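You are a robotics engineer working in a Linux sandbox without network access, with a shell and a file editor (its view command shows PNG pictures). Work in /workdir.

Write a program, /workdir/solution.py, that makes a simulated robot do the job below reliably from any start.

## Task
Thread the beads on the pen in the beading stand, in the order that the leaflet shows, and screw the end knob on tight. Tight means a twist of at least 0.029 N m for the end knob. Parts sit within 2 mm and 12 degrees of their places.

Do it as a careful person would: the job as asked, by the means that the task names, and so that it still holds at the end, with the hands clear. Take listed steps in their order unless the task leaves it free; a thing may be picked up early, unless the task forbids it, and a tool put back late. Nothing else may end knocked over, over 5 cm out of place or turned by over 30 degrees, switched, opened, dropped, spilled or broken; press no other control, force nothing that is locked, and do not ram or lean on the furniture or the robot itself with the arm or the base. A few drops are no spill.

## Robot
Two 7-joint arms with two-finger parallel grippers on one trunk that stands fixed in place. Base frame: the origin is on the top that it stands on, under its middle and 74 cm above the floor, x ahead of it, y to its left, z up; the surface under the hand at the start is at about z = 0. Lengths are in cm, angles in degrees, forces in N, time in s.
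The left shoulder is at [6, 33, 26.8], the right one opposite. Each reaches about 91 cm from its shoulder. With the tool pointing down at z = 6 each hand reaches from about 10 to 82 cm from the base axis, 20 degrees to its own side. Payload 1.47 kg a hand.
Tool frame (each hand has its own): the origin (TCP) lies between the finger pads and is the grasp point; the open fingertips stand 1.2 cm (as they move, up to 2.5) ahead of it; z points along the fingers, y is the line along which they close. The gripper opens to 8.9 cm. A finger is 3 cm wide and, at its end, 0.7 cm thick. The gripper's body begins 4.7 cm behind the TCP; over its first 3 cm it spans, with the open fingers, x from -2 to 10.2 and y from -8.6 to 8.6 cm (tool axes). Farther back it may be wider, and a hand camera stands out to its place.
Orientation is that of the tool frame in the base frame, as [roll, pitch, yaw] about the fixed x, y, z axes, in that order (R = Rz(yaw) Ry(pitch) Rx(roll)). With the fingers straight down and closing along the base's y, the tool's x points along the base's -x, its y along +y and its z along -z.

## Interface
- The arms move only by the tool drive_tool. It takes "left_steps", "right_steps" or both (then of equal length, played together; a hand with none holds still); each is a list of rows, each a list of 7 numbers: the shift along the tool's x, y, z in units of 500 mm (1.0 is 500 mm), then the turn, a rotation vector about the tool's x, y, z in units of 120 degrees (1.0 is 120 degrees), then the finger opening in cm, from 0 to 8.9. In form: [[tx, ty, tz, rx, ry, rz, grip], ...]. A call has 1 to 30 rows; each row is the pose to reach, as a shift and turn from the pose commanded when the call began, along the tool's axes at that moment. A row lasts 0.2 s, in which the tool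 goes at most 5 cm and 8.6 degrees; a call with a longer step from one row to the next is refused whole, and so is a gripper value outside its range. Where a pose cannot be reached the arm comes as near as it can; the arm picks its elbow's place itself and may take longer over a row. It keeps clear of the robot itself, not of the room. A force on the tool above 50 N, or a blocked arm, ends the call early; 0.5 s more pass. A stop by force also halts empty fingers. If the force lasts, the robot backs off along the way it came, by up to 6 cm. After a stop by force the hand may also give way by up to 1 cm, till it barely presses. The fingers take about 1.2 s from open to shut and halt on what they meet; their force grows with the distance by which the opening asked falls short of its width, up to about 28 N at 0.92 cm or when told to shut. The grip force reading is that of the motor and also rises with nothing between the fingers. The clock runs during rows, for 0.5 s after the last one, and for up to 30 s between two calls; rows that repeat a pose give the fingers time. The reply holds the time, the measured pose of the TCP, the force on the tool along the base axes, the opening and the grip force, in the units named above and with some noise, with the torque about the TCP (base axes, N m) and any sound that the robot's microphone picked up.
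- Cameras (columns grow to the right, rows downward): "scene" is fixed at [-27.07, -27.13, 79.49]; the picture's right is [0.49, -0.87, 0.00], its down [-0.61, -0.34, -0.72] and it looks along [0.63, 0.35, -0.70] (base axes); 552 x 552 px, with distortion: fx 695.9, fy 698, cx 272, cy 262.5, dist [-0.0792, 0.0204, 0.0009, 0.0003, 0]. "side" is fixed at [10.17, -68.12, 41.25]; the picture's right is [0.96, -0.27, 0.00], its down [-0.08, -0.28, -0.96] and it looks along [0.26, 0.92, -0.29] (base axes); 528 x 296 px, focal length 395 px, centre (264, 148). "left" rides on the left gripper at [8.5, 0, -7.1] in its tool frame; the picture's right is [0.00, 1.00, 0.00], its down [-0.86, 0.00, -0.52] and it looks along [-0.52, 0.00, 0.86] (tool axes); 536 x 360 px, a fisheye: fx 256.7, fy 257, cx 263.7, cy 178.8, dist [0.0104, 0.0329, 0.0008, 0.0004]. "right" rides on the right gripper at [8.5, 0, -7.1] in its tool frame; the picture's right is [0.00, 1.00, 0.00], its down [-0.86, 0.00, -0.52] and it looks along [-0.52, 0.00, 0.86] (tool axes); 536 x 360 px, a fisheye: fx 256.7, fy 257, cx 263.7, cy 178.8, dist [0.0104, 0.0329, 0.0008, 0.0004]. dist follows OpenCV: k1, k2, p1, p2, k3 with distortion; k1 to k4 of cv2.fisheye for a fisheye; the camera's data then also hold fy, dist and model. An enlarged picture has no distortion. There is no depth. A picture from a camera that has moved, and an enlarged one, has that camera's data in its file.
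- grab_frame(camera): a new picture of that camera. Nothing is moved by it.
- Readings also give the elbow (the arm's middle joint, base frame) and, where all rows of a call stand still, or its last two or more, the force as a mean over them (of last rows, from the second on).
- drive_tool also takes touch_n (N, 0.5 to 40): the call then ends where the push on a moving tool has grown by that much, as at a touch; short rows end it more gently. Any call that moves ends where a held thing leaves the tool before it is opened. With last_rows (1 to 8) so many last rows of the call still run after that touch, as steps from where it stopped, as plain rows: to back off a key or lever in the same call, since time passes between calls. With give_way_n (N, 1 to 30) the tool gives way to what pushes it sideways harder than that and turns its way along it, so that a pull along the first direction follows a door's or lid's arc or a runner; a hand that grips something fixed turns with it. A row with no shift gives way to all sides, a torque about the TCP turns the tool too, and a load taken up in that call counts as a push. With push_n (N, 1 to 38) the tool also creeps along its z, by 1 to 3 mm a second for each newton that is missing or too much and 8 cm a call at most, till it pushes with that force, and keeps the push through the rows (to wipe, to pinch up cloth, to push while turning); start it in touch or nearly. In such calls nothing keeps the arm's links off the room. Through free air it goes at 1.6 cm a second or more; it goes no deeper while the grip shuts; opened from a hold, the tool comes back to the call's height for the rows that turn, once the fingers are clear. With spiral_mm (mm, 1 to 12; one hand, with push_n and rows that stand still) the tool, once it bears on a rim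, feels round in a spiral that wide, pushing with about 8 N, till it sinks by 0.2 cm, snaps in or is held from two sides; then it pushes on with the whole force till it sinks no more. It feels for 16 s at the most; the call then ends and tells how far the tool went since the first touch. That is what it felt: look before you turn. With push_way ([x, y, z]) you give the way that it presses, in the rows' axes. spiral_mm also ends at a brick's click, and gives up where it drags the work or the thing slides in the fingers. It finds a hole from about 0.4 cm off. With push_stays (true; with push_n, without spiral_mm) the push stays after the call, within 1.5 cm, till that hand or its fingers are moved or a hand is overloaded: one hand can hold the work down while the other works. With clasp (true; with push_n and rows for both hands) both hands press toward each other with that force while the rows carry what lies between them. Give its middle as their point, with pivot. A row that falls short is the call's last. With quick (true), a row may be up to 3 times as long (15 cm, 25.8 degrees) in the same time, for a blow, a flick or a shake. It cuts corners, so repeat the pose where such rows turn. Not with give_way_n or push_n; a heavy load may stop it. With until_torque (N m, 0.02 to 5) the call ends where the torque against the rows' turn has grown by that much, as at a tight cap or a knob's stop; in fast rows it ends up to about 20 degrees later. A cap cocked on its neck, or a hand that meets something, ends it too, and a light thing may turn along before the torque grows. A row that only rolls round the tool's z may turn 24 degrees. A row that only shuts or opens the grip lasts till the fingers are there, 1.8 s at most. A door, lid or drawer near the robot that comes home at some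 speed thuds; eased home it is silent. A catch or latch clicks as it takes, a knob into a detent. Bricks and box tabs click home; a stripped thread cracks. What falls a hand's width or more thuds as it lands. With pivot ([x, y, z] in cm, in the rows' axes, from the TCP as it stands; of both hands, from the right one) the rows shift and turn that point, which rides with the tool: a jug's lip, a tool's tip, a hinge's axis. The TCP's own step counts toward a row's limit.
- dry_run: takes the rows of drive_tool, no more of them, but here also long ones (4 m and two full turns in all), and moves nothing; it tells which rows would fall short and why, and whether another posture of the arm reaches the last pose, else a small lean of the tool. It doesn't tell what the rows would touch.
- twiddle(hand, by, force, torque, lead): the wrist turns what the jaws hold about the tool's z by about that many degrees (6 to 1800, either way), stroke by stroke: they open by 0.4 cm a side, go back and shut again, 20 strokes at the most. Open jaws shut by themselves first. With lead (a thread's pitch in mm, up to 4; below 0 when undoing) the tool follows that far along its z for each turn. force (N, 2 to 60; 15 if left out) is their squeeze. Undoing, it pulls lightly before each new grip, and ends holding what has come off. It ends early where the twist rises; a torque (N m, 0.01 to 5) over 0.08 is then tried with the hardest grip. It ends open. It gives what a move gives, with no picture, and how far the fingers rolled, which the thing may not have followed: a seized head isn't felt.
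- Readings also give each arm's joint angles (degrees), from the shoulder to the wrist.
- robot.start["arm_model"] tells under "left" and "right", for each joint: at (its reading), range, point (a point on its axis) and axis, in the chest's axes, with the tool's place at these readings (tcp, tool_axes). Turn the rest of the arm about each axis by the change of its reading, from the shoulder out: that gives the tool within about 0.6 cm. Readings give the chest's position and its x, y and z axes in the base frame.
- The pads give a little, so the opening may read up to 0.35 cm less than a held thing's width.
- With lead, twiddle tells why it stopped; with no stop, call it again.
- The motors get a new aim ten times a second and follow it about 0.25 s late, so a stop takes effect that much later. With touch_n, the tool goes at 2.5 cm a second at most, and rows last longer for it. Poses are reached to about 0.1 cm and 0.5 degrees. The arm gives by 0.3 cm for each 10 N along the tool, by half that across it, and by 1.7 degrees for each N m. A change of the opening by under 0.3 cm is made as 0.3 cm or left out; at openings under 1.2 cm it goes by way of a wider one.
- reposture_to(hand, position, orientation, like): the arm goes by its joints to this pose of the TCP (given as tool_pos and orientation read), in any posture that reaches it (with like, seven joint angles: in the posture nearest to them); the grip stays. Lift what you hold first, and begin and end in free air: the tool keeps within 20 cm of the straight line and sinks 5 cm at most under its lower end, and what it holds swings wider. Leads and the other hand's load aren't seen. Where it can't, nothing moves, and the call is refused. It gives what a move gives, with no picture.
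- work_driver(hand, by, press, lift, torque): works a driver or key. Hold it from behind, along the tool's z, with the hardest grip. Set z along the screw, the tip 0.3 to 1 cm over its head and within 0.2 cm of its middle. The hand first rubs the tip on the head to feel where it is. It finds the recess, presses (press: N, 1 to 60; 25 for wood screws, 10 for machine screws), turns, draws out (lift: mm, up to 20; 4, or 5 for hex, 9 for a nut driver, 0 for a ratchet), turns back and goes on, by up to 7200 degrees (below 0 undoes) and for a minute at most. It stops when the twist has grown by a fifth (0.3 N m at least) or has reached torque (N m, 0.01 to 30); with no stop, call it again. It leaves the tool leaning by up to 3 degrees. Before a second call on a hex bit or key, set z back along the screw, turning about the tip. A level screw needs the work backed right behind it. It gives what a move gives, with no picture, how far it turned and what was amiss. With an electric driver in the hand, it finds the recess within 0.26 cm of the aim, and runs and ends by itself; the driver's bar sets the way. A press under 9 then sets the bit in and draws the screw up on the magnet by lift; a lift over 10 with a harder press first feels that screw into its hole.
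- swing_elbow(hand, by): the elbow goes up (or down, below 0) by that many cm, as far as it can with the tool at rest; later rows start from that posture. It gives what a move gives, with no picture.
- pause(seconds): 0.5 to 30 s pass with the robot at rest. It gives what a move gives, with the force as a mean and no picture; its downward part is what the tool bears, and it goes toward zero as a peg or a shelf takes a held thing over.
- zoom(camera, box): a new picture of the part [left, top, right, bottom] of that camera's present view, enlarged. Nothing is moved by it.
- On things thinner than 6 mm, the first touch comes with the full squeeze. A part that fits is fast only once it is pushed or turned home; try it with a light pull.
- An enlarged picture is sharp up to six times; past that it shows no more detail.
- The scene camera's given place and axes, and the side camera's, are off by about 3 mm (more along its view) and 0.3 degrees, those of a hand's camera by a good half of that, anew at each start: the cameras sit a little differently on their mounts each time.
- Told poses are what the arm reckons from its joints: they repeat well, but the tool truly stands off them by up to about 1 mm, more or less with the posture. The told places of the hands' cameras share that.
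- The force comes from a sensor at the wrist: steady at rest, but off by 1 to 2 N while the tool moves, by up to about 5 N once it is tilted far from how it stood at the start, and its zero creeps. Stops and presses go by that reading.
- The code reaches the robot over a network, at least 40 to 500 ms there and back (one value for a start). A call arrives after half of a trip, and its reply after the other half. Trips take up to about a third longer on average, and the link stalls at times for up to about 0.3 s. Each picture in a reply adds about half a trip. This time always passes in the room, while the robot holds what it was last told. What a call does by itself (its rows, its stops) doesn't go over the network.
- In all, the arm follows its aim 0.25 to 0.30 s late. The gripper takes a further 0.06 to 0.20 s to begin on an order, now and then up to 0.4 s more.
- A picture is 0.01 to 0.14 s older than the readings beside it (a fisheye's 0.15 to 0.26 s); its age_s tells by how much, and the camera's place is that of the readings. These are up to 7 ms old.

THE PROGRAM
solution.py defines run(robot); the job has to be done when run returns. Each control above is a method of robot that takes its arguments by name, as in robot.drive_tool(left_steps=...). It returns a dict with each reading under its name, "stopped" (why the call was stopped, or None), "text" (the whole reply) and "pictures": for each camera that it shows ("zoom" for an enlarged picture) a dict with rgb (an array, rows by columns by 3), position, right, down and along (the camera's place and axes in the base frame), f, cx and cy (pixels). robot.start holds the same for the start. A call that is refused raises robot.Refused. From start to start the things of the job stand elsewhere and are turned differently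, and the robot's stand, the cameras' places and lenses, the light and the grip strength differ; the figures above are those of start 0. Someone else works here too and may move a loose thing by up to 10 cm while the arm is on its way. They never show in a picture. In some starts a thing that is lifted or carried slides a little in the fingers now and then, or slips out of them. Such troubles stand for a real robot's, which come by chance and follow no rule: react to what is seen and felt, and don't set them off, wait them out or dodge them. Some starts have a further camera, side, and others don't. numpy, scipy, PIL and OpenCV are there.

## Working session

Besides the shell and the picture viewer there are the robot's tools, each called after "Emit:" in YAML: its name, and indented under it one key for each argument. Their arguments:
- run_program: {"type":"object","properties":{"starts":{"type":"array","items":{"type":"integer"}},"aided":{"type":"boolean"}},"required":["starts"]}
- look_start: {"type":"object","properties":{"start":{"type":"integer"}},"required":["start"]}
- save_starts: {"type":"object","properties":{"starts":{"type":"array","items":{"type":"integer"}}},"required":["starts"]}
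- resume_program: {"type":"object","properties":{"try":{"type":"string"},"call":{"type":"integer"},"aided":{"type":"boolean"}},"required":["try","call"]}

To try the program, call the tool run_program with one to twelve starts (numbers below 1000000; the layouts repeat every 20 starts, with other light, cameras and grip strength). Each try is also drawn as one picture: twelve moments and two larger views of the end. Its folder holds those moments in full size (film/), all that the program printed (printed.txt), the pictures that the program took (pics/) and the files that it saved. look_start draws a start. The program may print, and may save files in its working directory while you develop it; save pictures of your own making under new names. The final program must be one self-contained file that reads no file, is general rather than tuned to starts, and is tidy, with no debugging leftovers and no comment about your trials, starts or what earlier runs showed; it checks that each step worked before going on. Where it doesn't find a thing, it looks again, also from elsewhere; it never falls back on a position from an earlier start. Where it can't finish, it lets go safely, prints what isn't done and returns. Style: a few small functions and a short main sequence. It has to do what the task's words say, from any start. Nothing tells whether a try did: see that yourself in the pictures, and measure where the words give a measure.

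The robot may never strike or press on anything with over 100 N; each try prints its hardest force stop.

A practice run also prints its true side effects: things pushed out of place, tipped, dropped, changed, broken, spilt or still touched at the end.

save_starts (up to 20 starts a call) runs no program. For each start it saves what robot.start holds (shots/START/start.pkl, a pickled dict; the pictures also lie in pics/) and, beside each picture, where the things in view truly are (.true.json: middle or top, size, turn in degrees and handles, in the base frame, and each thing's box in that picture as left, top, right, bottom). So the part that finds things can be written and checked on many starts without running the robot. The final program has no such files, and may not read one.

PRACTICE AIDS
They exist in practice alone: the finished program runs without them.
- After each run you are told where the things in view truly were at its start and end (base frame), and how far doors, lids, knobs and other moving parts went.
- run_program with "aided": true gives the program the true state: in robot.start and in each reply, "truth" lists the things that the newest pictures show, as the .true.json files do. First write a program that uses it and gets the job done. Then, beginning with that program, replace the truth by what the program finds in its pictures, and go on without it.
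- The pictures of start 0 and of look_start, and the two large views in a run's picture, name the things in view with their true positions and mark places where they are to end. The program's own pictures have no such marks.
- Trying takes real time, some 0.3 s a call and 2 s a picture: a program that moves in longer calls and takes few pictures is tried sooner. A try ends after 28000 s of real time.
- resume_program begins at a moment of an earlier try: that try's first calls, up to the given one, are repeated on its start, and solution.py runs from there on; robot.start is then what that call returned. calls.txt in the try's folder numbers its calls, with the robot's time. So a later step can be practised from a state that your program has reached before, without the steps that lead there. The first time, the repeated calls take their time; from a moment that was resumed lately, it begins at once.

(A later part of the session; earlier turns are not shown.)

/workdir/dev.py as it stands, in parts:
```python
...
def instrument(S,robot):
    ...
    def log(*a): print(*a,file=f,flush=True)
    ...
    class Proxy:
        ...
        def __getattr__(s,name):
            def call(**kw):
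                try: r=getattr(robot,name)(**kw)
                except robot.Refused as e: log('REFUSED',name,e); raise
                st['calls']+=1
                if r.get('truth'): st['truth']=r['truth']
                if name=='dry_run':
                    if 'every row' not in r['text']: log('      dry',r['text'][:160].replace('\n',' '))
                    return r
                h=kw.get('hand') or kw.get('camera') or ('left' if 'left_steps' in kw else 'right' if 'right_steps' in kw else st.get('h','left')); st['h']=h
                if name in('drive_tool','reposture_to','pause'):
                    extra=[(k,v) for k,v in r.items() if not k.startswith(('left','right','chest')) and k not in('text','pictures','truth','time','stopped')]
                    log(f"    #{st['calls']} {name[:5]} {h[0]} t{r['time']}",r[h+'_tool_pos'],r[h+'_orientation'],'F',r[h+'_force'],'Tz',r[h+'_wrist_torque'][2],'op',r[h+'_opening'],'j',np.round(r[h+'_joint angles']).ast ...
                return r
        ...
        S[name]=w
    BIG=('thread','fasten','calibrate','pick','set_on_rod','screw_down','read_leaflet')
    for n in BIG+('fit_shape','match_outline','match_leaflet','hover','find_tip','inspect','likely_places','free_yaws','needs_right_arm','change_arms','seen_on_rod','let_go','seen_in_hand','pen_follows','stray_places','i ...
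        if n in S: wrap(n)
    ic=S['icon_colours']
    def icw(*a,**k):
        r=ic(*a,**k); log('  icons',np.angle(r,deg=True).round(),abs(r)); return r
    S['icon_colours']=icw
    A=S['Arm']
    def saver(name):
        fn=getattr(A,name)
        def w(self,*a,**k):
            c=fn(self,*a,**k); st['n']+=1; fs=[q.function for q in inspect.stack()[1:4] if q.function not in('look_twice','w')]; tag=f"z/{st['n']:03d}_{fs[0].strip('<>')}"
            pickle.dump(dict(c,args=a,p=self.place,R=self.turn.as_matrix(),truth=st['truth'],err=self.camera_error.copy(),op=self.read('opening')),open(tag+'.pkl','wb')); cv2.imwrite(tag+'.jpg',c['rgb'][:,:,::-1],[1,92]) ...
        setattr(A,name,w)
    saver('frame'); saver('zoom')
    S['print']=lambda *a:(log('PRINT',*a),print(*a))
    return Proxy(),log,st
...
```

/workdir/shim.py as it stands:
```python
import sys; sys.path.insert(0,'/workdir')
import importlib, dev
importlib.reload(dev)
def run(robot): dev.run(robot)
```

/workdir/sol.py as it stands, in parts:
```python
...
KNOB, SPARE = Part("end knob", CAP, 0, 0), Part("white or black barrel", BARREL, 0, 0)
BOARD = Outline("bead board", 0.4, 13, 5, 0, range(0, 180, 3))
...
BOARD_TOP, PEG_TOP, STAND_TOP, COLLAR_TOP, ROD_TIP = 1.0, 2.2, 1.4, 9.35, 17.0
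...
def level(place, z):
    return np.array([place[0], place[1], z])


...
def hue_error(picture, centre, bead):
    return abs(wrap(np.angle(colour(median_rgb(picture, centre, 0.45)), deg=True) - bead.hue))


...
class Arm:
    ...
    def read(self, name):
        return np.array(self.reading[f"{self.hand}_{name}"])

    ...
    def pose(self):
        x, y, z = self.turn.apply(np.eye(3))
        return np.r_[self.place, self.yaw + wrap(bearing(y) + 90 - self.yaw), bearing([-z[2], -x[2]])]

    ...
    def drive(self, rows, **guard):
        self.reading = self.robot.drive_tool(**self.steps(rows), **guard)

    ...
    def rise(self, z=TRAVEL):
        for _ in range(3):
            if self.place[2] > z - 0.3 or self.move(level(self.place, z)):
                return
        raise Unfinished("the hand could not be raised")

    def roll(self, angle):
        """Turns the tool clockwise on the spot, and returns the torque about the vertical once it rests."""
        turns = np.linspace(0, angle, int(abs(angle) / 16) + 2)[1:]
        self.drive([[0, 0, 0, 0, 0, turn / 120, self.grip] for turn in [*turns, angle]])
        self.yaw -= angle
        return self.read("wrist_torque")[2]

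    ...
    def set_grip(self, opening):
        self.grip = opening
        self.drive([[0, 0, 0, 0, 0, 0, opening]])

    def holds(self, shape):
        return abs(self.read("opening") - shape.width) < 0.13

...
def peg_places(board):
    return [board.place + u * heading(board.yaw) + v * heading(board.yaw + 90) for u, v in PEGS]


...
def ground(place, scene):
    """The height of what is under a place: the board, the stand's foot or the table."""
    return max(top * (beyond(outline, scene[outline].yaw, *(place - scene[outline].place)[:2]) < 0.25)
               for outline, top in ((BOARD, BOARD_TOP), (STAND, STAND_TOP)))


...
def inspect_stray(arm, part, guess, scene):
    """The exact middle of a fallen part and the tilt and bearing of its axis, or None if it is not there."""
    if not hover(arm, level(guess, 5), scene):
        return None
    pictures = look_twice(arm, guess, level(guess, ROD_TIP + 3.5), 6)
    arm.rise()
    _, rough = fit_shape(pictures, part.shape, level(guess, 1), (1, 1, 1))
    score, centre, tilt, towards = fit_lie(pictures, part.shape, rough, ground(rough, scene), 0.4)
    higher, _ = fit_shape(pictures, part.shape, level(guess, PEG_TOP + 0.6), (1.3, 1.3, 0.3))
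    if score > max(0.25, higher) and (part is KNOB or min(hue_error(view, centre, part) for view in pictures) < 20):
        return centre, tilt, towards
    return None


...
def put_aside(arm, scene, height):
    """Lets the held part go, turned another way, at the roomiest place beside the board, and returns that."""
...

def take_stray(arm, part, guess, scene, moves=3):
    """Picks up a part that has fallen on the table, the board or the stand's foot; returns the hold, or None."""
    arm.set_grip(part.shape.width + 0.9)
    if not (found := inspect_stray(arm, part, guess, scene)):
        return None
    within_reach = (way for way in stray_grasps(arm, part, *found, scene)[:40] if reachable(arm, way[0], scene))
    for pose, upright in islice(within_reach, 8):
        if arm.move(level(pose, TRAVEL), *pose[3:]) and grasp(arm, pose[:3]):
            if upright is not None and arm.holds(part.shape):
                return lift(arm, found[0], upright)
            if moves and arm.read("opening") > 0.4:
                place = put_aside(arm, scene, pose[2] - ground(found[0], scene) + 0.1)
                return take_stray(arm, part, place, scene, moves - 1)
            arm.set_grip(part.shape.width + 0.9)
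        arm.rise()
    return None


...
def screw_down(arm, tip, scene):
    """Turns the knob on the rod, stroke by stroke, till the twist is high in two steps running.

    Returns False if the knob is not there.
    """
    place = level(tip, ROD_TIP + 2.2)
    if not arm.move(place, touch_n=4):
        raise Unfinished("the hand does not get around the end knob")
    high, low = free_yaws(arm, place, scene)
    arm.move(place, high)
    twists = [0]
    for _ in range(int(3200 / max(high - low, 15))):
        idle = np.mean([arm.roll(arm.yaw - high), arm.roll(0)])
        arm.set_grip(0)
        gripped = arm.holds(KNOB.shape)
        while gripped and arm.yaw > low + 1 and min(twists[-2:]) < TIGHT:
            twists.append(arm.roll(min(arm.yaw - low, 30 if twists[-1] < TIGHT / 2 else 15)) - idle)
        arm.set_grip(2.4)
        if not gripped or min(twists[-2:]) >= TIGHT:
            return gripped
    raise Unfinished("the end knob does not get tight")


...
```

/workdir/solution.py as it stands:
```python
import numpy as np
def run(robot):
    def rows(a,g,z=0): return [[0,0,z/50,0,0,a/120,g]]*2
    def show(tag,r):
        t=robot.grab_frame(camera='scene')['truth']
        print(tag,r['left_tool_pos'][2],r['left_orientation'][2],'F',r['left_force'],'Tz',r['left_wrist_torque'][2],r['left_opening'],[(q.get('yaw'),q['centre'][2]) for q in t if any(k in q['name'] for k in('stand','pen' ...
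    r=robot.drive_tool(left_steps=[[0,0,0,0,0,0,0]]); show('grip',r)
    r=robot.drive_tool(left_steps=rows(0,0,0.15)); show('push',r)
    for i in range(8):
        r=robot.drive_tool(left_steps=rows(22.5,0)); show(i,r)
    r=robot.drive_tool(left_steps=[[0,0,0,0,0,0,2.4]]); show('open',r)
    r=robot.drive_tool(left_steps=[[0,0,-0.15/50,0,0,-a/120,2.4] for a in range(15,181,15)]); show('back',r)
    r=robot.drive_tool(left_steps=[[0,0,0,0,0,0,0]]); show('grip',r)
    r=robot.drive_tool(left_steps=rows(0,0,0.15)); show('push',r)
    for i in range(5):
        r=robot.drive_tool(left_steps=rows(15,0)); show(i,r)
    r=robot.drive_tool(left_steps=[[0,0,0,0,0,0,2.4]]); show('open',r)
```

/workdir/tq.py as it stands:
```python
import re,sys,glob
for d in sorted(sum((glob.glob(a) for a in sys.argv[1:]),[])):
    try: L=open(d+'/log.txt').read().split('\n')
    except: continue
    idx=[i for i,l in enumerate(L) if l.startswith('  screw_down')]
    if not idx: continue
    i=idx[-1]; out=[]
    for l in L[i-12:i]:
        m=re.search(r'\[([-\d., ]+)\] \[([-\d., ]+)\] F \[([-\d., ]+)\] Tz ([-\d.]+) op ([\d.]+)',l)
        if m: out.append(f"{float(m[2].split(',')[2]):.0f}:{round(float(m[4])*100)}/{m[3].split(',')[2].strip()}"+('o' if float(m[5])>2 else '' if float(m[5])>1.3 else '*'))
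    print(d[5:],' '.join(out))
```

```bash
cd /workdir && sed -n 1250,1275p runs/033_start311/log.txt | cut -c1-250 | sed 's/ j \[[^]]*\]//' ; echo; sed -n 692,715p runs/033_start311/log.txt | cut -c1-250 | sed 's/ j \[[^]]*\]//'
```

```text
TRUE {'name': 'end knob', 'centre': [12.7, 24.9, 0.7], 'size': [1.3, 1.3, 1.4], 'yaw': -158.0, 'tilt': 0, 'foot_top_z': [0.0, 1.4]} rank [0]
    #740 drive r t931.8 [34.78, 1.67, 41.0] [-179.9, -0.2, 0.0] F [-0.1, -0.6, 0.5] Tz 0.01 op 2.2  
      dry right hand would fall short: row 3, 4, 5, 6 (row 3: the arm would meet the other arm; short by 17.7 cm and 0.0 degrees; another posture of the arm reaches the l
  reachable  [ 13.13  24.42   5.   -22.08   0.  ]  = False
      dry right hand would fall short: row 2, 3, 4, 5, 6 (row 2: the arm would meet the other arm; short by 1.9 cm and 4.0 degrees; no clear posture reaches the last pose
  reachable  [13.13 24.42  5.   82.92  0.  ]  = False
      dry right hand would fall short: row 3, 4, 5, 6 (row 3: the arm would meet the other arm; short by 17.8 cm and 0.0 degrees; another posture of the arm reaches the l
  reachable  [13.13 24.42  5.   -7.08  0.  ]  = False
      dry right hand would fall short: row 2, 3, 4, 5, 6 (row 2: the arm would meet the other arm; short by 2.2 cm and 4.0 degrees; no clear posture reaches the last pose
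  reachable  [13.13 24.42  5.   67.92  0.  ]  = False
      dry right hand would fall short: row 3, 4, 5, 6, 7 (row 3: the arm would meet the other arm; short by 2.6 cm and 12.0 degrees; no clear posture reaches the last pos
  reachable  [ 13.13  24.42   5.   172.92   0.  ]  = False
      dry right hand would fall short: row 2, 3, 4, 5, 6 (row 2: the arm would meet the other arm; short by 0.6 cm and 0.0 degrees; no clear posture reaches the last pose
  reachable  [13.13 24.42  5.    7.92  0.  ]  = False
      dry right hand would fall short: row 4, 5, 6, 7, 8 (row 4: the arm would meet the other arm; short by 2.0 cm and 69.0 degrees; no clear posture reaches the last pos
  reachable  [ 13.13  24.42   5.   187.92   0.  ]  = False
      dry right hand would fall short: row 2, 3, 4, 5, 6 (row 2: the arm would meet the other arm; short by 1.1 cm and 3.0 degrees; no clear posture reaches the last pose
  reachable  [13.13 24.42  5.   97.92  0.  ]  = False
      dry right hand would fall short: row 2, 3, 4, 5, 6 (row 2: the arm would meet the other arm; short by 2.2 cm and 3.0 degrees; no clear posture reaches the last pose
  reachable  [13.13 24.42  5.   52.92  0.  ]  = False
      dry right hand would fall short: row 2, 3, 4, 5, 6 (row 2: the arm would meet the other arm; short by 1.1 cm and 1.0 degrees; no clear posture reaches the last pose
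  reachable  [13.13 24.42  5.   22.92  0.  ]  = False
      dry right hand would fall short: row 2, 3, 4, 5, 6 (row 2: the arm would meet the other arm; short by 1.5 cm and 2.0 degrees; no clear posture reaches the last pose
  reachable  [13.13 24.42  5.   37.92  0.  ]  = False
      dry right hand would fall short: row 3, 4, 5, 6, 7 (row 3: the arm would meet the other arm; short by 2.7 cm and 12.0 degrees; no clear posture reaches the last pos
  reachable  [ 13.13  24.42   5.   157.92   0.  ]  = False

TRUE {'name': 'end knob', 'centre': [12.7, 24.9, 0.7], 'size': [1.3, 1.3, 1.4], 'yaw': -158.0, 'tilt': 0, 'foot_top_z': [0.0, 1.4]} rank [0]
    #406 drive l t529.5 [34.91, 1.82, 41.03] [-179.9, 0.0, 0.2] F [-0.1, 0.0, -0.4] Tz -0.01 op 2.2  
      dry left hand would fall short: row 3, 4 (row 3: the arm would meet the robot's body; short by 5.1 cm and 0.0 degrees; another posture of the arm reaches the last p
  reachable  [ 12.66  24.81   5.   -50.88   0.  ]  = False
      dry left hand would fall short: row 3, 4 (row 3: the arm would meet the robot's body; short by 5.1 cm and 0.0 degrees; another posture of the arm reaches the last p
  reachable  [ 12.66  24.81   5.   -65.88   0.  ]  = False
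      dry left hand would fall short: row 3, 4 (row 3: the arm would meet the robot's body; short by 5.0 cm and 0.0 degrees; another posture of the arm reaches the last p
  reachable  [ 12.66  24.81   5.   -35.88   0.  ]  = False
      dry left hand would fall short: row 3, 4, 5 (row 3: the arm would meet the robot's body; short by 5.4 cm and 0.0 degrees; another posture of the arm reaches the las
  reachable  [ 12.66  24.81   5.   -80.88   0.  ]  = False
      dry left hand would fall short: row 3, 4 (row 3: the arm would meet the robot's body; short by 4.4 cm and 0.0 degrees; another posture of the arm reaches the last p
  reachable  [ 12.66  24.81   5.   -20.88   0.  ]  = False
      dry left hand would fall short: row 3, 4, 5 (row 3: the arm would meet the robot's body; short by 6.1 cm and 0.0 degrees; another posture of the arm reaches the las
  reachable  [ 12.66  24.81   5.   -95.88   0.  ]  = False
      dry left hand would fall short: row 2, 3, 4, 5 (row 2: the arm would meet the robot's body; short by 0.4 cm and 0.0 degrees; another posture of the arm reaches the 
  reachable  [12.66 24.81  5.   -5.88  0.  ]  = False
      dry left hand would fall short: row 2, 3, 4, 5, 6 (row 2: the arm would meet the robot's body; short by 0.5 cm and 2.0 degrees; no clear posture reaches the last po
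  reachable  [  12.66   24.81    5.   -110.88    0.  ]  = False
      dry left hand would fall short: row 2, 3, 4, 5, 6 (row 2: the arm would meet the robot's body; short by 1.4 cm and 0.0 degrees; no clear posture reaches the last po
  reachable  [12.66 24.81  5.    9.12  0.  ]  = False
      dry left hand would fall short: row 3, 4, 5, 6, 7 (row 3: the arm would meet the robot's body; short by 1.8 cm and 6.0 degrees; no clear posture reaches the last po
  reachable  [  12.66   24.81    5.   -125.88    0.  ]  = False
      dry left hand would fall short: row 2, 3, 4, 5, 6 (row 2: the arm would meet the robot's body; short by 1.8 cm and 1.0 degrees; no clear posture reaches the last po
  reachable  [12.66 24.81  5.   24.12  0.  ]  = False
```

```bash
cd /workdir && cp sol.py sol_v7.py && python3 - <<'E'
s=open('sol.py').read()
def rep(a,b):
    global s
    assert s.count(a)==1,a
    s=s.replace(a,b)
rep('''    def roll(self, angle):
        """Turns the tool clockwise on the spot, and returns the torque about the vertical once it rests."""
        turns = np.linspace(0, angle, int(abs(angle) / 16) + 2)[1:]
        self.drive([[0, 0, 0, 0, 0, turn / 120, self.grip] for turn in [*turns, angle]])
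''','''    def roll(self, angle, sink=0):
        """Turns the tool clockwise about its z, and returns the torque about the vertical once it rests."""
        turns = np.linspace(0, angle, int(abs(angle) / 16) + 2)[1:]
        self.drive([[0, 0, sink / 50, 0, 0, turn / 120, self.grip] for turn in [*turns, angle]])
''')
rep('''    Returns False if the knob is not there.
''','''    A light press keeps the pen and its stand from turning along. Returns False if the knob is not there.
''')
rep('''    place = level(tip, ROD_TIP + 2.2)
''','''    place, press = level(tip, ROD_TIP + 2.1), 0.15
''')
rep('''        idle = np.mean([arm.roll(arm.yaw - high), arm.roll(0)])
        arm.set_grip(0)
        gripped = arm.holds(KNOB.shape)
''','''        slack = arm.roll(arm.yaw - high, -press)
        arm.set_grip(0)
        gripped, idle = arm.holds(KNOB.shape), np.mean([slack, arm.roll(0, press)])
''')
rep('''    if score > max(0.25, higher) and (part is KNOB or min(hue_error(view, centre, part) for view in pictures) < 20):
        return centre, tilt, towards
    return None
''','''    if score < max(0.29, higher) or min(norm((centre - peg)[:2]) for peg in peg_places(scene[BOARD])) < 0.7:
        return None
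    if part is not KNOB and min(hue_error(picture, centre, part) for picture in pictures) > 20:
        return None
    return centre, tilt, towards
''')
rep('''            if moves and arm.read("opening") > 0.4:
                place = put_aside(arm, scene, pose[2] - ground(found[0], scene) + 0.1)
                return take_stray(arm, part, place, scene, moves - 1)
            arm.set_grip(part.shape.width + 0.9)
        arm.rise()
''','''            if min(part.shape[:2]) - 0.3 < arm.read("opening") < norm(part.shape[:2]):
                guess = put_aside(arm, scene, pose[2] - ground(found[0], scene) + 0.1)
            arm.set_grip(part.shape.width + 0.9)
            arm.rise()
            return take_stray(arm, part, guess, scene, tries - 1) if tries > 1 else None
        arm.rise()
''')
rep("def take_stray(arm, part, guess, scene, moves=3):","def take_stray(arm, part, guess, scene, tries=4):")
open('sol.py','w').write(s)
E
grep -h "inspect_stray  end knob.*= (" -B2 runs/03[0-3]*/log.txt | grep fit_lie | sed 's/.*= (//' | awk '{print $1}' | sort -n | tr '\n' ' '; echo; grep -h "inspect_stray  end knob.*= None" -B2 runs/03[0-3]*/log.txt | grep fit_lie | sed 's/.*= (//' | awk '{print $1}' | sort -n | tail -20| tr '\n' ' '
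```

```text
0.252 0.256 0.259 0.260 0.261 0.264 0.268 0.277 0.282 0.282 0.306 0.312 0.329 0.335 0.342 0.346 0.367 0.381 0.385 0.387 0.389 0.390 0.393 0.396 0.405 0.409 0.418 0.420 0.425 0.426 0.427 0.430 0.435 0.438 0.440 0.456 0.457 0.469 0.469 0.472 0.472 0.473 0.476 0.478 0.486 0.490 0.499 0.509 0.538 0.550 
0.225 0.226 0.228 0.229 0.230 0.233 0.234 0.234 0.236 0.240 0.241 0.242 0.243 0.243 0.245 0.248 0.253 0.259 0.267 0.282 
```

```bash
cd /workdir && python3 - <<'E'
import glob,re,numpy as np
for d in sorted(glob.glob('runs/03[0-3]*')+glob.glob('runs/02[89]*')):
    try: L=open(d+'/log.txt').read().split('\n')
    except: continue
    T=None
    for i,l in enumerate(L):
        if l.startswith('TRUE') and 'knob' in l: T=eval(re.search(r"'centre': (\[.*?\])",l)[1]); tilt=re.search(r"'tilt': (\d+)",l)[1]
        if l.startswith('  put_aside'): T=None
        if l.startswith('  inspect_stray  end knob'):
            fl=[x for x in L[i-2:i] if 'fit_lie' in x]
            if not fl: continue
            m=re.search(r'= \(([\d.]+) \[(.*?)\]',fl[0]); sc=float(m[1]); c=np.array(m[2].split(),float)
            dist=None if T is None else round(float(np.linalg.norm((c-T)[:2])),1)
            if (sc>0.245 and sc<0.345) or (dist is not None and dist<1 and sc<0.345): print(d[5:],sc,dist,tilt,'None' if l.endswith('None') else 'found')
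E
```

```text
029_start218 0.296 0.1 90 found
029_start218 0.308 0.1 90 found
030_start213 0.26 24.3 0 found
030_start214 0.335 0.2 35 found
030_start218 0.329 0.1 90 found
031_start205 0.306 0.1 90 found
031_start210 0.312 0.2 90 found
031_start210 0.264 23.6 90 found
031_start211 0.277 5.7 90 found
031_start211 0.282 10.9 90 found
031_start213 0.261 17.1 90 found
031_start213 0.282 18.4 90 found
032_start312 0.342 0.3 127 found
032_start313 0.253 4.3 90 None
033_start305 0.259 15.3 90 found
033_start305 0.248 11.9 90 None
033_start305 0.252 11.7 90 found
033_start305 0.268 0.7 90 found
033_start311 0.256 42.3 0 found
033_start314 0.282 18.7 90 None
033_start314 0.267 17.4 90 None
033_start314 0.259 17.4 90 None
```

```bash
cd /workdir && python3 - <<'E'
s=open('dev.py').read()
if 'RATIO' not in s:
    s=s.replace("    A=S['Arm']\n","    A=S['Arm']\n    nm=S['norm']\n    def nw(*a,**k):\n        r=nm(*a,**k)\n        if sys._getframe(1).f_code.co_name=='pen_follows': log('RATIO',round(float(r),3))\n        return r\n    S['norm']=nw\n")
    s=s.replace("not in('text','pictures','truth','time','stopped')]","not in('text','pictures','truth','time','stopped') and not k.startswith(('head','stopped'))]")
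    open('dev.py','w').write(s)
E
cp shim.py solution.py
```

```text
(no output)
```

Emit:
run_program:
  starts: [400,401,402,403,404,405,406,407,408,409]

```text
start 400: the program ran to its end; ended at 680 s after 532 calls; force stops 0; side effects: none; picture: runs/036_start400/film.png
truly, at the start (base frame, cm): beadable pen middle [23.0, 22.5, 9.2], turned -90.0 degrees; disc bead middle [24.7, -1.2, 2.6], turned 107.0 degrees; spacer bead middle [16.6, 9.5, 2.5], turned 107.0 degrees; disc bead middle [21.6, -6.6, 2.6], turned 107.0 degrees; spacer bead middle [17.9, 5.4, 2.5], turned 107.0 degrees; glitter ball bead middle [22.3, 6.8, 3.1], turned 107.0 degrees; spacer bead middle [19.1, 1.4, 2.5], turned 107.0 degrees; disc bead middle [27.2, -9.2, 2.6], turned 107.0 degrees; spacer bead middle [20.4, -2.6, 2.5], turned 107.0 degrees; disc bead middle [22.8, -10.6, 2.6], turned 107.0 degrees; end knob middle [21.0, 10.8, 2.9], turned 107.0 degrees; barrel bead middle [26.0, -5.2, 2.9], turned 107.0 degrees; folded purple t-shirt middle [43.0, -28.0, 3.1], turned -89.0 degrees; folded purple t-shirt middle [44.0, -27.5, 1.0], turned -91.0 degrees; beading leaflet middle [51.8, 26.1, 13.3], turned -96.0 degrees; barrel bead middle [23.5, 2.8, 2.9], turned 107.0 degrees
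truly, at the end (base frame, cm): beadable pen middle [23.0, 22.5, 9.2], turned -97.0 degrees; disc bead middle [23.1, 22.5, 9.8], turned 125.0 degrees; spacer bead middle [23.0, 22.5, 10.4], turned 166.0 degrees; disc bead middle [23.0, 22.5, 11.0], turned 136.0 degrees; spacer bead middle [23.0, 22.5, 11.6], turned 85.0 degrees; glitter ball bead middle [23.0, 22.5, 12.8], turned 123.0 degrees; spacer bead middle [23.0, 22.5, 15.2], turned 114.0 degrees; disc bead middle [23.0, 22.5, 14.6], turned 127.0 degrees; spacer bead middle [23.0, 22.5, 14.0], turned 124.0 degrees; disc bead middle [23.0, 22.5, 15.8], turned 109.0 degrees; end knob middle [23.0, 22.5, 16.9], turned 59.0 degrees; beading stand middle [23.0, 22.5, 2.6], turned -90.0 degrees; barrel bead middle [23.5, 2.8, 2.9], turned 107.0 degrees; beading leaflet middle [51.8, 26.1, 13.3], turned -96.0 degrees; bead board middle [21.9, 0.1, 1.3], turned -73.0 degrees; barrel bead middle [26.0, -5.2, 2.9], turned 107.0 degrees
The beads are threaded and the end knob is tight.

start 401: the program ran to its end; ended at 760 s after 528 calls; force stops 0; side effects: none; picture: runs/036_start401/film.png
truly, at the start (base frame, cm): beadable pen middle [18.0, 22.5, 9.2], turned -90.0 degrees; disc bead middle [15.8, -1.3, 2.6], turned 76.0 degrees; spacer bead middle [14.4, 12.0, 2.5], turned 76.0 degrees; disc bead middle [10.3, -4.3, 2.6], turned 76.0 degrees; spacer bead middle [13.4, 8.0, 2.5], turned 76.0 degrees; glitter ball bead middle [17.8, 6.9, 3.1], turned 76.0 degrees; spacer bead middle [12.3, 3.9, 2.5], turned 76.0 degrees; disc bead middle [13.8, -9.5, 2.6], turned 76.0 degrees; spacer bead middle [11.3, -0.2, 2.5], turned 76.0 degrees; disc bead middle [9.3, -8.3, 2.6], turned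 76.0 degrees; end knob middle [18.8, 10.9, 2.9], turned 76.0 degrees; beading leaflet middle [42.7, 11.2, 13.3], turned -69.0 degrees; folded purple t-shirt middle [38.0, -28.0, 3.1], turned -89.0 degrees; folded purple t-shirt middle [39.0, -27.6, 1.0], turned -91.0 degrees; beading stand middle [18.0, 22.5, 2.6], turned -90.0 degrees; barrel bead middle [16.8, 2.8, 2.9], turned 76.0 degrees
truly, at the end (base frame, cm): beadable pen middle [18.0, 22.5, 9.2], turned -97.0 degrees; disc bead middle [18.0, 22.5, 9.8], turned 34.0 degrees; spacer bead middle [18.0, 22.5, 10.4], turned 49.0 degrees; disc bead middle [18.0, 22.5, 11.0], turned 73.0 degrees; spacer bead middle [18.0, 22.5, 14.0], turned 1.0 degrees; glitter ball bead middle [18.0, 22.5, 12.8], turned -12.0 degrees; spacer bead middle [18.0, 22.6, 11.6], turned 28.0 degrees; disc bead middle [18.0, 22.5, 14.6], turned 70.0 degrees; spacer bead middle [18.0, 22.5, 15.2], turned 40.0 degrees; disc bead middle [18.0, 22.5, 15.8], turned 67.0 degrees; end knob middle [18.0, 22.5, 16.9], turned -67.0 degrees; beading stand middle [18.0, 22.5, 2.6], turned -90.0 degrees; barrel bead middle [16.8, 2.8, 2.9], turned 76.0 degrees; beading leaflet middle [42.7, 11.2, 13.3], turned -69.0 degrees; bead board middle [14.1, 1.3, 1.3], turned -104.0 degrees; barrel bead middle [14.8, -5.4, 2.9], turned 76.0 degrees
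The beads are threaded and the end knob is tight.

start 402: the program ran to its end; ended at 714 s after 533 calls; force stops 0; side effects: none; picture: runs/036_start402/film.png
truly, at the start (base frame, cm): beadable pen middle [28.0, 27.5, 9.2], turned -90.0 degrees; disc bead middle [24.4, 0.4, 2.6], turned 59.0 degrees; spacer bead middle [26.8, 13.6, 2.5], turned 59.0 degrees; disc bead middle [18.3, -0.9, 2.6], turned 59.0 degrees; spacer bead middle [24.7, 10.0, 2.5], turned 59.0 degrees; glitter ball bead middle [28.6, 7.7, 3.1], turned 59.0 degrees; spacer bead middle [22.5, 6.4, 2.5], turned 59.0 degrees; disc bead middle [20.1, -6.8, 2.6], turned 59.0 degrees; spacer bead middle [20.4, 2.8, 2.5], turned 59.0 degrees; disc bead middle [16.1, -4.5, 2.6], turned 59.0 degrees; end knob middle [30.8, 11.3, 2.9], turned 59.0 degrees; beading leaflet middle [55.5, 20.4, 13.3], turned -82.0 degrees; beading stand middle [28.0, 27.5, 2.6], turned -90.0 degrees; barrel bead middle [26.5, 4.0, 2.9], turned 59.0 degrees; bead board middle [23.4, 3.4, 1.3], turned -121.0 degrees; folded purple t-shirt middle [48.0, -23.0, 3.1], turned -89.0 degrees
truly, at the end (base frame, cm): beadable pen middle [28.0, 27.5, 9.2], turned -96.0 degrees; disc bead middle [28.0, 27.5, 9.8], turned 87.0 degrees; spacer bead middle [28.0, 27.5, 10.4], turned 102.0 degrees; disc bead middle [28.0, 27.4, 11.0], turned 62.0 degrees; spacer bead middle [28.0, 27.5, 15.2], turned 103.0 degrees; glitter ball bead middle [28.1, 27.5, 12.8], turned 91.0 degrees; spacer bead middle [28.1, 27.5, 14.0], turned 90.0 degrees; disc bead middle [28.0, 27.5, 14.6], turned 104.0 degrees; spacer bead middle [28.0, 27.5, 11.6], turned 98.0 degrees; disc bead middle [28.0, 27.4, 15.8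], turned 65.0 degrees; end knob middle [28.0, 27.5, 16.9], turned 5.0 degrees; beading stand middle [28.0, 27.5, 2.6], turned -90.0 degrees; beading leaflet middle [55.5, 20.4, 13.3], turned -82.0 degrees; barrel bead middle [26.5, 4.0, 2.9], turned 60.0 degrees; bead board middle [23.4, 3.4, 1.3], turned -120.0 degrees; barrel bead middle [22.2, -3.2, 2.9], turned 60.0 degrees
The beads are threaded and the end knob is tight.

start 403: the program ran to its end; ended at 722 s after 522 calls; force stops 0; side effects: none; picture: runs/036_start403/film.png
truly, at the start (base frame, cm): beadable pen middle [28.0, 17.5, 9.2], turned -90.0 degrees; disc bead middle [26.2, -7.4, 2.6], turned 99.0 degrees; spacer bead middle [19.8, 4.3, 2.5], turned 99.0 degrees; disc bead middle [22.3, -12.3, 2.6], turned 99.0 degrees; spacer bead middle [20.4, 0.2, 2.5], turned 99.0 degrees; glitter ball bead middle [25.0, 0.9, 3.1], turned 99.0 degrees; spacer bead middle [21.1, -4.0, 2.5], turned 99.0 degrees; disc bead middle [27.5, -15.7, 2.6], turned 99.0 degrees; spacer bead middle [21.7, -8.1, 2.5], turned 99.0 degrees; disc bead middle [22.9, -16.4, 2.6], turned 99.0 degrees; end knob middle [24.4, 5.0, 2.9], turned 99.0 degrees; beading leaflet middle [55.1, 17.2, 13.3], turned -94.0 degrees; beading stand middle [28.0, 17.5, 2.6], turned -90.0 degrees; barrel bead middle [25.6, -3.3, 2.9], turned 99.0 degrees; folded purple t-shirt middle [48.0, -32.9, 3.1], turned -89.0 degrees; folded purple t-shirt middle [49.0, -32.5, 1.0], turned -91.0 degrees
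truly, at the end (base frame, cm): beadable pen middle [28.0, 17.5, 9.2], turned -96.0 degrees; disc bead middle [28.0, 17.6, 9.8], turned 107.0 degrees; spacer bead middle [28.0, 17.5, 10.4], turned 129.0 degrees; disc bead middle [28.1, 17.5, 11.0], turned 123.0 degrees; spacer bead middle [28.1, 17.5, 11.6], turned 105.0 degrees; glitter ball bead middle [28.0, 17.5, 12.8], turned 116.0 degrees; spacer bead middle [28.0, 17.5, 14.0], turned 108.0 degrees; disc bead middle [28.1, 17.5, 14.6], turned 112.0 degrees; spacer bead middle [28.1, 17.5, 15.2], turned 110.0 degrees; disc bead middle [28.1, 17.5, 15.8], turned 119.0 degrees; end knob middle [28.0, 17.5, 16.9], turned 59.0 degrees; beading stand middle [28.0, 17.5, 2.6], turned -90.0 degrees; beading leaflet middle [55.1, 17.2, 13.3], turned -94.0 degrees; barrel bead middle [25.6, -3.3, 2.9], turned 99.0 degrees; bead board middle [23.7, -5.7, 1.3], turned -81.0 degrees; barrel bead middle [26.9, -11.6, 2.9], turned 99.0 degrees
The beads are threaded and the end knob is tight.

start 404: the program ran to its end; ended at 979 s after 743 calls; force stops 0; side effects: none; picture: runs/036_start404/film.png
truly, at the start (base frame, cm): beadable pen middle [18.0, 27.5, 9.2], turned -90.0 degrees; disc bead middle [18.0, 1.7, 2.6], turned 60.0 degrees; spacer bead middle [20.3, 14.9, 2.5], turned 60.0 degrees; disc bead middle [11.9, 0.4, 2.6], turned 60.0 degrees; spacer bead middle [18.2, 11.3, 2.5], turned 60.0 degrees; glitter ball bead middle [22.2, 9.0, 3.1], turned 60.0 degrees; spacer bead middle [16.1, 7.6, 2.5], turned 60.0 degrees; disc bead middle [13.8, -5.6, 2.6], turned 60.0 degrees; spacer bead middle [14.0, 4.0, 2.5], turned 60.0 degrees; disc bead middle [9.8, -3.3, 2.6], turned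 60.0 degrees; end knob middle [24.3, 12.6, 2.9], turned 60.0 degrees; beading leaflet middle [46.4, 15.6, 13.3], turned -90.0 degrees; folded purple t-shirt middle [38.0, -23.0, 3.1], turned -89.0 degrees; folded purple t-shirt middle [39.0, -22.5, 1.0], turned -91.0 degrees; barrel bead middle [20.1, 5.3, 2.9], turned 60.0 degrees; barrel bead middle [15.9, -1.9, 2.9], turned 60.0 degrees
truly, at the end (base frame, cm): beadable pen middle [18.0, 27.5, 9.2], turned -96.0 degrees; disc bead middle [18.0, 27.5, 9.8], turned -21.0 degrees; spacer bead middle [18.0, 27.5, 10.4], turned -15.0 degrees; disc bead middle [18.0, 27.5, 11.0], turned 30.0 degrees; spacer bead middle [18.0, 27.5, 11.6], turned -50.0 degrees; glitter ball bead middle [18.0, 27.5, 12.8], turned -47.0 degrees; spacer bead middle [18.0, 27.6, 14.0], turned -35.0 degrees; disc bead middle [18.0, 27.5, 14.6], turned 30.0 degrees; spacer bead middle [18.0, 27.6, 15.2], turned 2.0 degrees; disc bead middle [18.0, 27.6, 15.8], turned 43.0 degrees; end knob middle [18.0, 27.5, 16.9], turned -114.0 degrees; beading stand middle [18.0, 27.5, 2.6], turned -90.0 degrees; barrel bead middle [20.1, 5.4, 2.9], turned 60.0 degrees; beading leaflet middle [46.4, 15.6, 13.3], turned -90.0 degrees; bead board middle [17.1, 4.7, 1.3], turned -120.0 degrees; barrel bead middle [15.9, -1.9, 2.9], turned 60.0 degrees
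The beads are threaded and the end knob is tight.

start 405: the program ran to its end; ended at 896 s after 627 calls; force stops 0; side effects: none; picture: runs/036_start405/film.png
truly, at the start (base frame, cm): beadable pen middle [18.0, 27.5, 9.2], turned -90.0 degrees; disc bead middle [24.7, 2.2, 2.6], turned 76.0 degrees; spacer bead middle [23.3, 15.5, 2.5], turned 76.0 degrees; disc bead middle [19.2, -0.8, 2.6], turned 76.0 degrees; spacer bead middle [22.3, 11.4, 2.5], turned 76.0 degrees; glitter ball bead middle [26.7, 10.3, 3.1], turned 76.0 degrees; spacer bead middle [21.2, 7.4, 2.5], turned 76.0 degrees; disc bead middle [22.6, -6.0, 2.6], turned 76.0 degrees; spacer bead middle [20.2, 3.3, 2.5], turned 76.0 degrees; disc bead middle [18.1, -4.8, 2.6], turned 76.0 degrees; end knob middle [27.8, 14.4, 2.9], turned 76.0 degrees; beading leaflet middle [42.7, 28.9, 13.3], turned -90.0 degrees; barrel bead middle [23.6, -1.9, 2.9], turned 76.0 degrees; barrel bead middle [25.7, 6.2, 2.9], turned 76.0 degrees; folded purple t-shirt middle [38.0, -23.0, 3.1], turned -89.0 degrees; bead board middle [22.9, 4.8, 1.3], turned -104.0 degrees
truly, at the end (base frame, cm): beadable pen middle [18.1, 27.4, 9.2], turned -98.0 degrees; disc bead middle [18.1, 27.4, 9.8], turned -9.0 degrees; spacer bead middle [18.1, 27.4, 10.4], turned -22.0 degrees; disc bead middle [18.1, 27.4, 11.0], turned 0.0 degrees; spacer bead middle [18.0, 27.4, 11.6], turned -22.0 degrees; glitter ball bead middle [18.0, 27.4, 12.8], turned -111.0 degrees; spacer bead middle [18.0, 27.4, 15.2], turned -22.0 degrees; disc bead middle [18.0, 27.4, 14.6], turned -21.0 degrees; spacer bead middle [18.0, 27.4, 14.0], turned -22.0 degrees; disc bead middle [18.0, 27.4, 15.8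], turned 22.0 degrees; end knob middle [18.1, 27.4, 16.9], turned -170.0 degrees; beading stand middle [18.1, 27.4, 2.6], turned -92.0 degrees; beading leaflet middle [42.7, 28.9, 13.3], turned -90.0 degrees; barrel bead middle [25.7, 6.2, 2.9], turned 76.0 degrees; bead board middle [23.0, 4.8, 1.3], turned -104.0 degrees; barrel bead middle [23.6, -1.9, 2.9], turned 76.0 degrees
The beads are threaded and the end knob is tight.

start 406: the program ran to its end; ended at 673 s after 526 calls; force stops 0; side effects: none; picture: runs/036_start406/film.png
truly, at the start (base frame, cm): beadable pen middle [28.0, 22.5, 9.2], turned -90.0 degrees; disc bead middle [33.2, -1.4, 2.6], turned 99.0 degrees; spacer bead middle [26.7, 10.4, 2.5], turned 99.0 degrees; disc bead middle [29.2, -6.2, 2.6], turned 99.0 degrees; spacer bead middle [27.4, 6.3, 2.5], turned 99.0 degrees; glitter ball bead middle [31.9, 6.9, 3.1], turned 99.0 degrees; spacer bead middle [28.0, 2.1, 2.5], turned 99.0 degrees; disc bead middle [34.4, -9.7, 2.6], turned 99.0 degrees; spacer bead middle [28.6, -2.0, 2.5], turned 99.0 degrees; disc bead middle [29.9, -10.4, 2.6], turned 99.0 degrees; end knob middle [31.3, 11.1, 2.9], turned 99.0 degrees; beading leaflet middle [55.9, 20.3, 13.3], turned -86.0 degrees; beading stand middle [28.0, 22.5, 2.6], turned -90.0 degrees; barrel bead middle [32.5, 2.8, 2.9], turned 99.0 degrees; barrel bead middle [33.8, -5.5, 2.9], turned 99.0 degrees; folded purple t-shirt middle [48.0, -28.0, 3.1], turned -89.0 degrees
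truly, at the end (base frame, cm): beadable pen middle [28.0, 22.5, 9.2], turned -97.0 degrees; disc bead middle [28.0, 22.5, 9.8], turned 131.0 degrees; spacer bead middle [28.0, 22.5, 11.6], turned 125.0 degrees; disc bead middle [28.0, 22.5, 11.0], turned 124.0 degrees; spacer bead middle [28.0, 22.5, 10.4], turned 140.0 degrees; glitter ball bead middle [28.0, 22.5, 12.8], turned 115.0 degrees; spacer bead middle [28.0, 22.5, 14.0], turned 114.0 degrees; disc bead middle [28.0, 22.5, 14.6], turned 126.0 degrees; spacer bead middle [28.0, 22.5, 15.2], turned 127.0 degrees; disc bead middle [28.0, 22.5, 15.8], turned 126.0 degrees; end knob middle [28.0, 22.5, 16.9], turned 63.0 degrees; beading stand middle [28.0, 22.5, 2.6], turned -90.0 degrees; barrel bead middle [32.5, 2.8, 2.9], turned 98.0 degrees; beading leaflet middle [55.9, 20.3, 13.3], turned -86.0 degrees; bead board middle [30.5, 0.4, 1.3], turned -82.0 degrees; barrel bead middle [33.7, -5.5, 2.9], turned 98.0 degrees
The beads are threaded and the end knob is tight.

start 407: the program ran to its end; ended at 724 s after 521 calls; force stops 0; side effects: none; picture: runs/036_start407/film.png
truly, at the start (base frame, cm): beadable pen middle [28.0, 22.5, 9.2], turned -90.0 degrees; disc bead middle [34.7, -3.5, 2.6], turned 71.0 degrees; spacer bead middle [34.4, 9.9, 2.5], turned 71.0 degrees; disc bead middle [28.9, -6.0, 2.6], turned 71.0 degrees; spacer bead middle [33.0, 6.0, 2.5], turned 71.0 degrees; glitter ball bead middle [37.4, 4.5, 3.1], turned 71.0 degrees; spacer bead middle [31.7, 2.0, 2.5], turned 71.0 degrees; disc bead middle [31.9, -11.4, 2.6], turned 71.0 degrees; spacer bead middle [30.3, -2.0, 2.5], turned 71.0 degrees; disc bead middle [27.6, -9.9, 2.6], turned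 71.0 degrees; end knob middle [38.7, 8.4, 2.9], turned 71.0 degrees; beading leaflet middle [56.6, 17.9, 13.3], turned -98.0 degrees; barrel bead middle [36.0, 0.5, 2.9], turned 71.0 degrees; beading stand middle [28.0, 22.5, 2.6], turned -90.0 degrees; barrel bead middle [33.3, -7.5, 2.9], turned 71.0 degrees; bead board middle [33.2, -0.7, 1.3], turned -109.0 degrees
truly, at the end (base frame, cm): beadable pen middle [28.0, 22.5, 9.2], turned -96.0 degrees; disc bead middle [28.0, 22.5, 9.8], turned 77.0 degrees; spacer bead middle [28.0, 22.5, 10.4], turned 90.0 degrees; disc bead middle [28.0, 22.5, 11.0], turned 76.0 degrees; spacer bead middle [28.0, 22.5, 11.6], turned 80.0 degrees; glitter ball bead middle [28.0, 22.5, 12.8], turned 125.0 degrees; spacer bead middle [28.0, 22.5, 14.0], turned 68.0 degrees; disc bead middle [28.0, 22.5, 14.6], turned 83.0 degrees; spacer bead middle [28.0, 22.5, 15.2], turned 82.0 degrees; disc bead middle [28.0, 22.5, 15.8], turned 99.0 degrees; end knob middle [28.0, 22.5, 16.9], turned 51.0 degrees; beading stand middle [28.0, 22.5, 2.6], turned -90.0 degrees; beading leaflet middle [56.6, 17.9, 13.3], turned -98.0 degrees; barrel bead middle [36.1, 0.5, 2.9], turned 71.0 degrees; bead board middle [33.2, -0.7, 1.3], turned -109.0 degrees; barrel bead middle [33.3, -7.4, 2.9], turned 71.0 degrees
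The beads are threaded and the end knob is tight.

start 408: the program ran to its end; ended at 853 s after 530 calls; force stops 0; side effects: none; picture: runs/036_start408/film.png
truly, at the start (base frame, cm): beadable pen middle [18.0, 12.5, 9.2], turned -90.0 degrees; disc bead middle [21.7, -8.7, 2.6], turned 120.0 degrees; spacer bead middle [11.5, 0.0, 2.5], turned 120.0 degrees; disc bead middle [19.8, -14.6, 2.6], turned 120.0 degrees; spacer bead middle [13.5, -3.7, 2.5], turned 120.0 degrees; glitter ball bead middle [17.5, -1.4, 3.1], turned 120.0 degrees; spacer bead middle [15.6, -7.3, 2.5], turned 120.0 degrees; disc bead middle [25.9, -16.0, 2.6], turned 120.0 degrees; spacer bead middle [17.7, -11.0, 2.5], turned 120.0 degrees; disc bead middle [21.9, -18.2, 2.6], turned 120.0 degrees; end knob middle [15.4, 2.3, 2.9], turned 120.0 degrees; folded purple t-shirt middle [38.0, -38.0, 3.1], turned -89.0 degrees; beading leaflet middle [44.9, 1.6, 13.3], turned -93.0 degrees; folded purple t-shirt middle [39.0, -37.5, 1.0], turned -91.0 degrees; barrel bead middle [23.8, -12.3, 2.9], turned 120.0 degrees; barrel bead middle [19.6, -5.0, 2.9], turned 120.0 degrees
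truly, at the end (base frame, cm): beadable pen middle [18.0, 12.5, 9.2], turned -96.0 degrees; disc bead middle [18.0, 12.5, 9.8], turned 137.0 degrees; spacer bead middle [18.0, 12.5, 10.4], turned 42.0 degrees; disc bead middle [18.0, 12.5, 11.0], turned 140.0 degrees; spacer bead middle [18.0, 12.5, 11.6], turned 77.0 degrees; glitter ball bead middle [18.0, 12.5, 12.8], turned 85.0 degrees; spacer bead middle [18.0, 12.5, 14.0], turned 83.0 degrees; disc bead middle [18.0, 12.5, 14.6], turned 128.0 degrees; spacer bead middle [18.0, 12.5, 15.2], turned 127.0 degrees; disc bead middle [18.0, 12.5, 15.8], turned 132.0 degrees; end knob middle [18.0, 12.5, 16.9], turned -31.0 degrees; beading stand middle [18.0, 12.5, 2.6], turned -90.0 degrees; barrel bead middle [19.7, -4.9, 2.9], turned 120.0 degrees; beading leaflet middle [44.9, 1.6, 13.3], turned -93.0 degrees; bead board middle [18.8, -7.8, 1.3], turned -60.0 degrees; barrel bead middle [24.0, -12.1, 2.9], turned 120.0 degrees
The beads are threaded and the end knob is tight.

start 409: the program ran to its end; ended at 851 s after 541 calls; force stops 0; side effects: none; picture: runs/036_start409/film.png
truly, at the start (base frame, cm): beadable pen middle [18.0, 17.5, 9.2], turned -90.0 degrees; disc bead middle [22.0, -5.5, 2.6], turned 97.0 degrees; spacer bead middle [16.0, 6.5, 2.5], turned 97.0 degrees; disc bead middle [17.9, -10.2, 2.6], turned 97.0 degrees; spacer bead middle [16.5, 2.3, 2.5], turned 97.0 degrees; glitter ball bead middle [21.1, 2.8, 3.1], turned 97.0 degrees; spacer bead middle [17.0, -1.9, 2.5], turned 97.0 degrees; disc bead middle [23.0, -13.8, 2.6], turned 97.0 degrees; spacer bead middle [17.4, -6.0, 2.5], turned 97.0 degrees; disc bead middle [18.4, -14.4, 2.6],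 turned 97.0 degrees; end knob middle [20.6, 7.0, 2.9], turned 97.0 degrees; beading leaflet middle [46.3, 5.4, 13.3], turned -97.0 degrees; folded purple t-shirt middle [38.0, -33.0, 3.1], turned -89.0 degrees; barrel bead middle [22.5, -9.7, 2.9], turned 97.0 degrees; folded purple t-shirt middle [39.0, -32.5, 1.0], turned -91.0 degrees; barrel bead middle [21.5, -1.3, 2.9], turned 97.0 degrees
truly, at the end (base frame, cm): beadable pen middle [18.0, 17.5, 9.2], turned -96.0 degrees; disc bead middle [18.0, 17.5, 9.8], turned 91.0 degrees; spacer bead middle [18.0, 17.5, 10.4], turned 13.0 degrees; disc bead middle [18.1, 17.5, 11.0], turned 105.0 degrees; spacer bead middle [18.0, 17.5, 11.6], turned 46.0 degrees; glitter ball bead middle [18.0, 17.5, 12.8], turned 94.0 degrees; spacer bead middle [18.0, 17.5, 15.2], turned 51.0 degrees; disc bead middle [18.0, 17.5, 14.6], turned 102.0 degrees; spacer bead middle [18.0, 17.5, 14.0], turned 91.0 degrees; disc bead middle [18.0, 17.5, 15.8], turned 109.0 degrees; end knob middle [18.0, 17.5, 16.9], turned 27.0 degrees; beading stand middle [18.0, 17.5, 2.6], turned -90.0 degrees; barrel bead middle [21.5, -1.2, 2.9], turned 97.0 degrees; bead board middle [19.5, -3.6, 1.3], turned -83.0 degrees; beading leaflet middle [46.3, 5.4, 13.3], turned -97.0 degrees; barrel bead middle [22.5, -9.6, 2.9], turned 97.0 degrees
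The beads are threaded and the end knob is tight.
```

```bash
cd /workdir && python3 tq.py 'runs/036*'; for d in runs/036*; do echo "$d: picks $(grep -c '^pick>' $d/log.txt) inspNone $(grep -c '^  inspect .*None' $d/log.txt) surveys $(grep -c 'pic .*survey' $d/log.txt) lowerFalse $(grep -c 'lower_on_rod.*False' $d/log.txt) seen $(grep -c 'pic .*seen_on_rod' $d/log.txt) tips $(grep -c 'pic .*find_tip' $d/log.txt) STOP $(grep -c STOP $d/log.txt) snd $(grep -c SOUND $d/log.txt) ratio $(grep RATIO $d/log.txt | awk '{printf $2" "}') $(tail -1 $d/log.txt)"; done
```

```text
036_start400 -61:0/2.4* -91:1/2.4* -121:1/3.3* -121:0/-0.5o 59:1/-0.1o 59:1/-0.1* 59:1/2.6* 29:3/2.7* 14:4/2.5* -1:5/2.2* -16:6/2.4* -16:1/0.0o
036_start401 -117:1/-0.4o 33:1/-0.2o 33:1/-0.4 33:1/2.2 3:0/2.4 -27:2/2.1 -57:3/2.5 -72:4/2.6 -87:3/2.6 -102:5/2.3 -117:7/2.5 -117:0/-0.6o
036_start402 -74:0/3.2* -104:1/3.3* -104:0/-0.3o 76:0/-0.4o 76:0/-0.4* 76:-1/2.3* 61:0/4.2* 31:1/2.1* 1:3/3.2* -14:4/2.6* -29:5/3.6* -29:0/-0.1o
036_start403 -94:1/3.4* -124:4/3.7* -124:2/0.2o 56:1/0.2o 56:2/0.0* 56:2/2.7* 41:4/2.8* 26:5/3.1* 11:5/3.0* -4:8/3.2* -19:9/3.2* -19:2/0.2o
036_start404 4:2/2.4 -26:2/2.0* -56:5/1.9* -56:2/-0.9o 4:2/-0.8o 4:3/-0.8* 4:2/1.6* -11:4/1.7* -26:5/2.1* -41:8/2.0* -56:9/2.2* -56:2/-0.9o
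036_start405 4:2/1.7 -26:4/2.2 -41:5/2.1 -56:5/2.2 -56:2/-0.6o 4:2/-0.8o 4:3/-0.6* 4:3/1.6* -11:6/2.3* -26:7/2.0* -41:9/2.3 -41:2/-0.6o
036_start406 -71:1/2.2 -101:1/2.1 -116:2/2.1 -115:0/-1.2o 65:1/-0.9o 64:1/-1.2 64:1/2.9 35:3/2.6* 20:4/3.3* 5:5/2.8* -10:6/2.5* -10:1/-1.0o
036_start407 -56:-1/3.2* -86:-1/3.3* -116:-1/3.4* -115:-2/-0.2o 65:-1/-0.1o 65:-1/-0.2* 65:-1/2.6* 34:0/3.0* 5:2/3.4* -10:4/3.2* -25:5/3.1* -26:-2/-0.1o
036_start408 -59:1/3.6* -89:1/3.8* -119:2/2.7* -149:3/3.3* -149:1/-0.3o 31:1/-0.4o 31:2/-0.3 31:2/2.2* 16:3/2.8* -14:6/2.9 -29:9/3.4 -28:2/-0.1o
036_start409 -82:0/3.9* -111:0/4.2* -142:1/4.0* -141:0/0.4o 39:0/0.5o 39:1/0.5* 39:1/2.9* 8:2/3.5* -21:4/3.7* -36:6/3.6* -51:7/3.6* -52:0/0.4o
runs/036_start400: picks 10 inspNone 1 surveys 12 lowerFalse 0 seen 9 tips 26 STOP 1 snd 0 ratio 0.771 8.737  END calls 532 pics 94 real 1004
runs/036_start401: picks 10 inspNone 0 surveys 12 lowerFalse 0 seen 9 tips 24 STOP 1 snd 0 ratio 0.277 7.299  END calls 528 pics 90 real 1078
runs/036_start402: picks 10 inspNone 2 surveys 11 lowerFalse 0 seen 9 tips 24 STOP 1 snd 0 ratio 1.657 8.487  END calls 533 pics 93 real 1056
runs/036_start403: picks 10 inspNone 1 surveys 11 lowerFalse 0 seen 9 tips 24 STOP 1 snd 0 ratio 0.737 9.07  END calls 522 pics 91 real 1030
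runs/036_start404: picks 10 inspNone 5 surveys 19 lowerFalse 0 seen 9 tips 26 STOP 1 snd 0 ratio 0.911 5.781  END calls 743 pics 122 real 1408
runs/036_start405: picks 10 inspNone 0 surveys 13 lowerFalse 0 seen 9 tips 24 STOP 1 snd 0 ratio 0.696 7.168  END calls 627 pics 91 real 1315
runs/036_start406: picks 10 inspNone 1 surveys 11 lowerFalse 0 seen 9 tips 24 STOP 1 snd 0 ratio 0.927 8.955  END calls 526 pics 91 real 962
runs/036_start407: picks 10 inspNone 1 surveys 11 lowerFalse 0 seen 9 tips 24 STOP 1 snd 0 ratio 1.637 8.995  END calls 521 pics 91 real 1030
runs/036_start408: picks 10 inspNone 1 surveys 12 lowerFalse 0 seen 9 tips 26 STOP 2 snd 0 ratio 1.701 9.815  END calls 530 pics 94 real 1174
runs/036_start409: picks 10 inspNone 1 surveys 13 lowerFalse 0 seen 9 tips 28 STOP 1 snd 0 ratio 0.497 7.97  END calls 541 pics 97 real 1138
```

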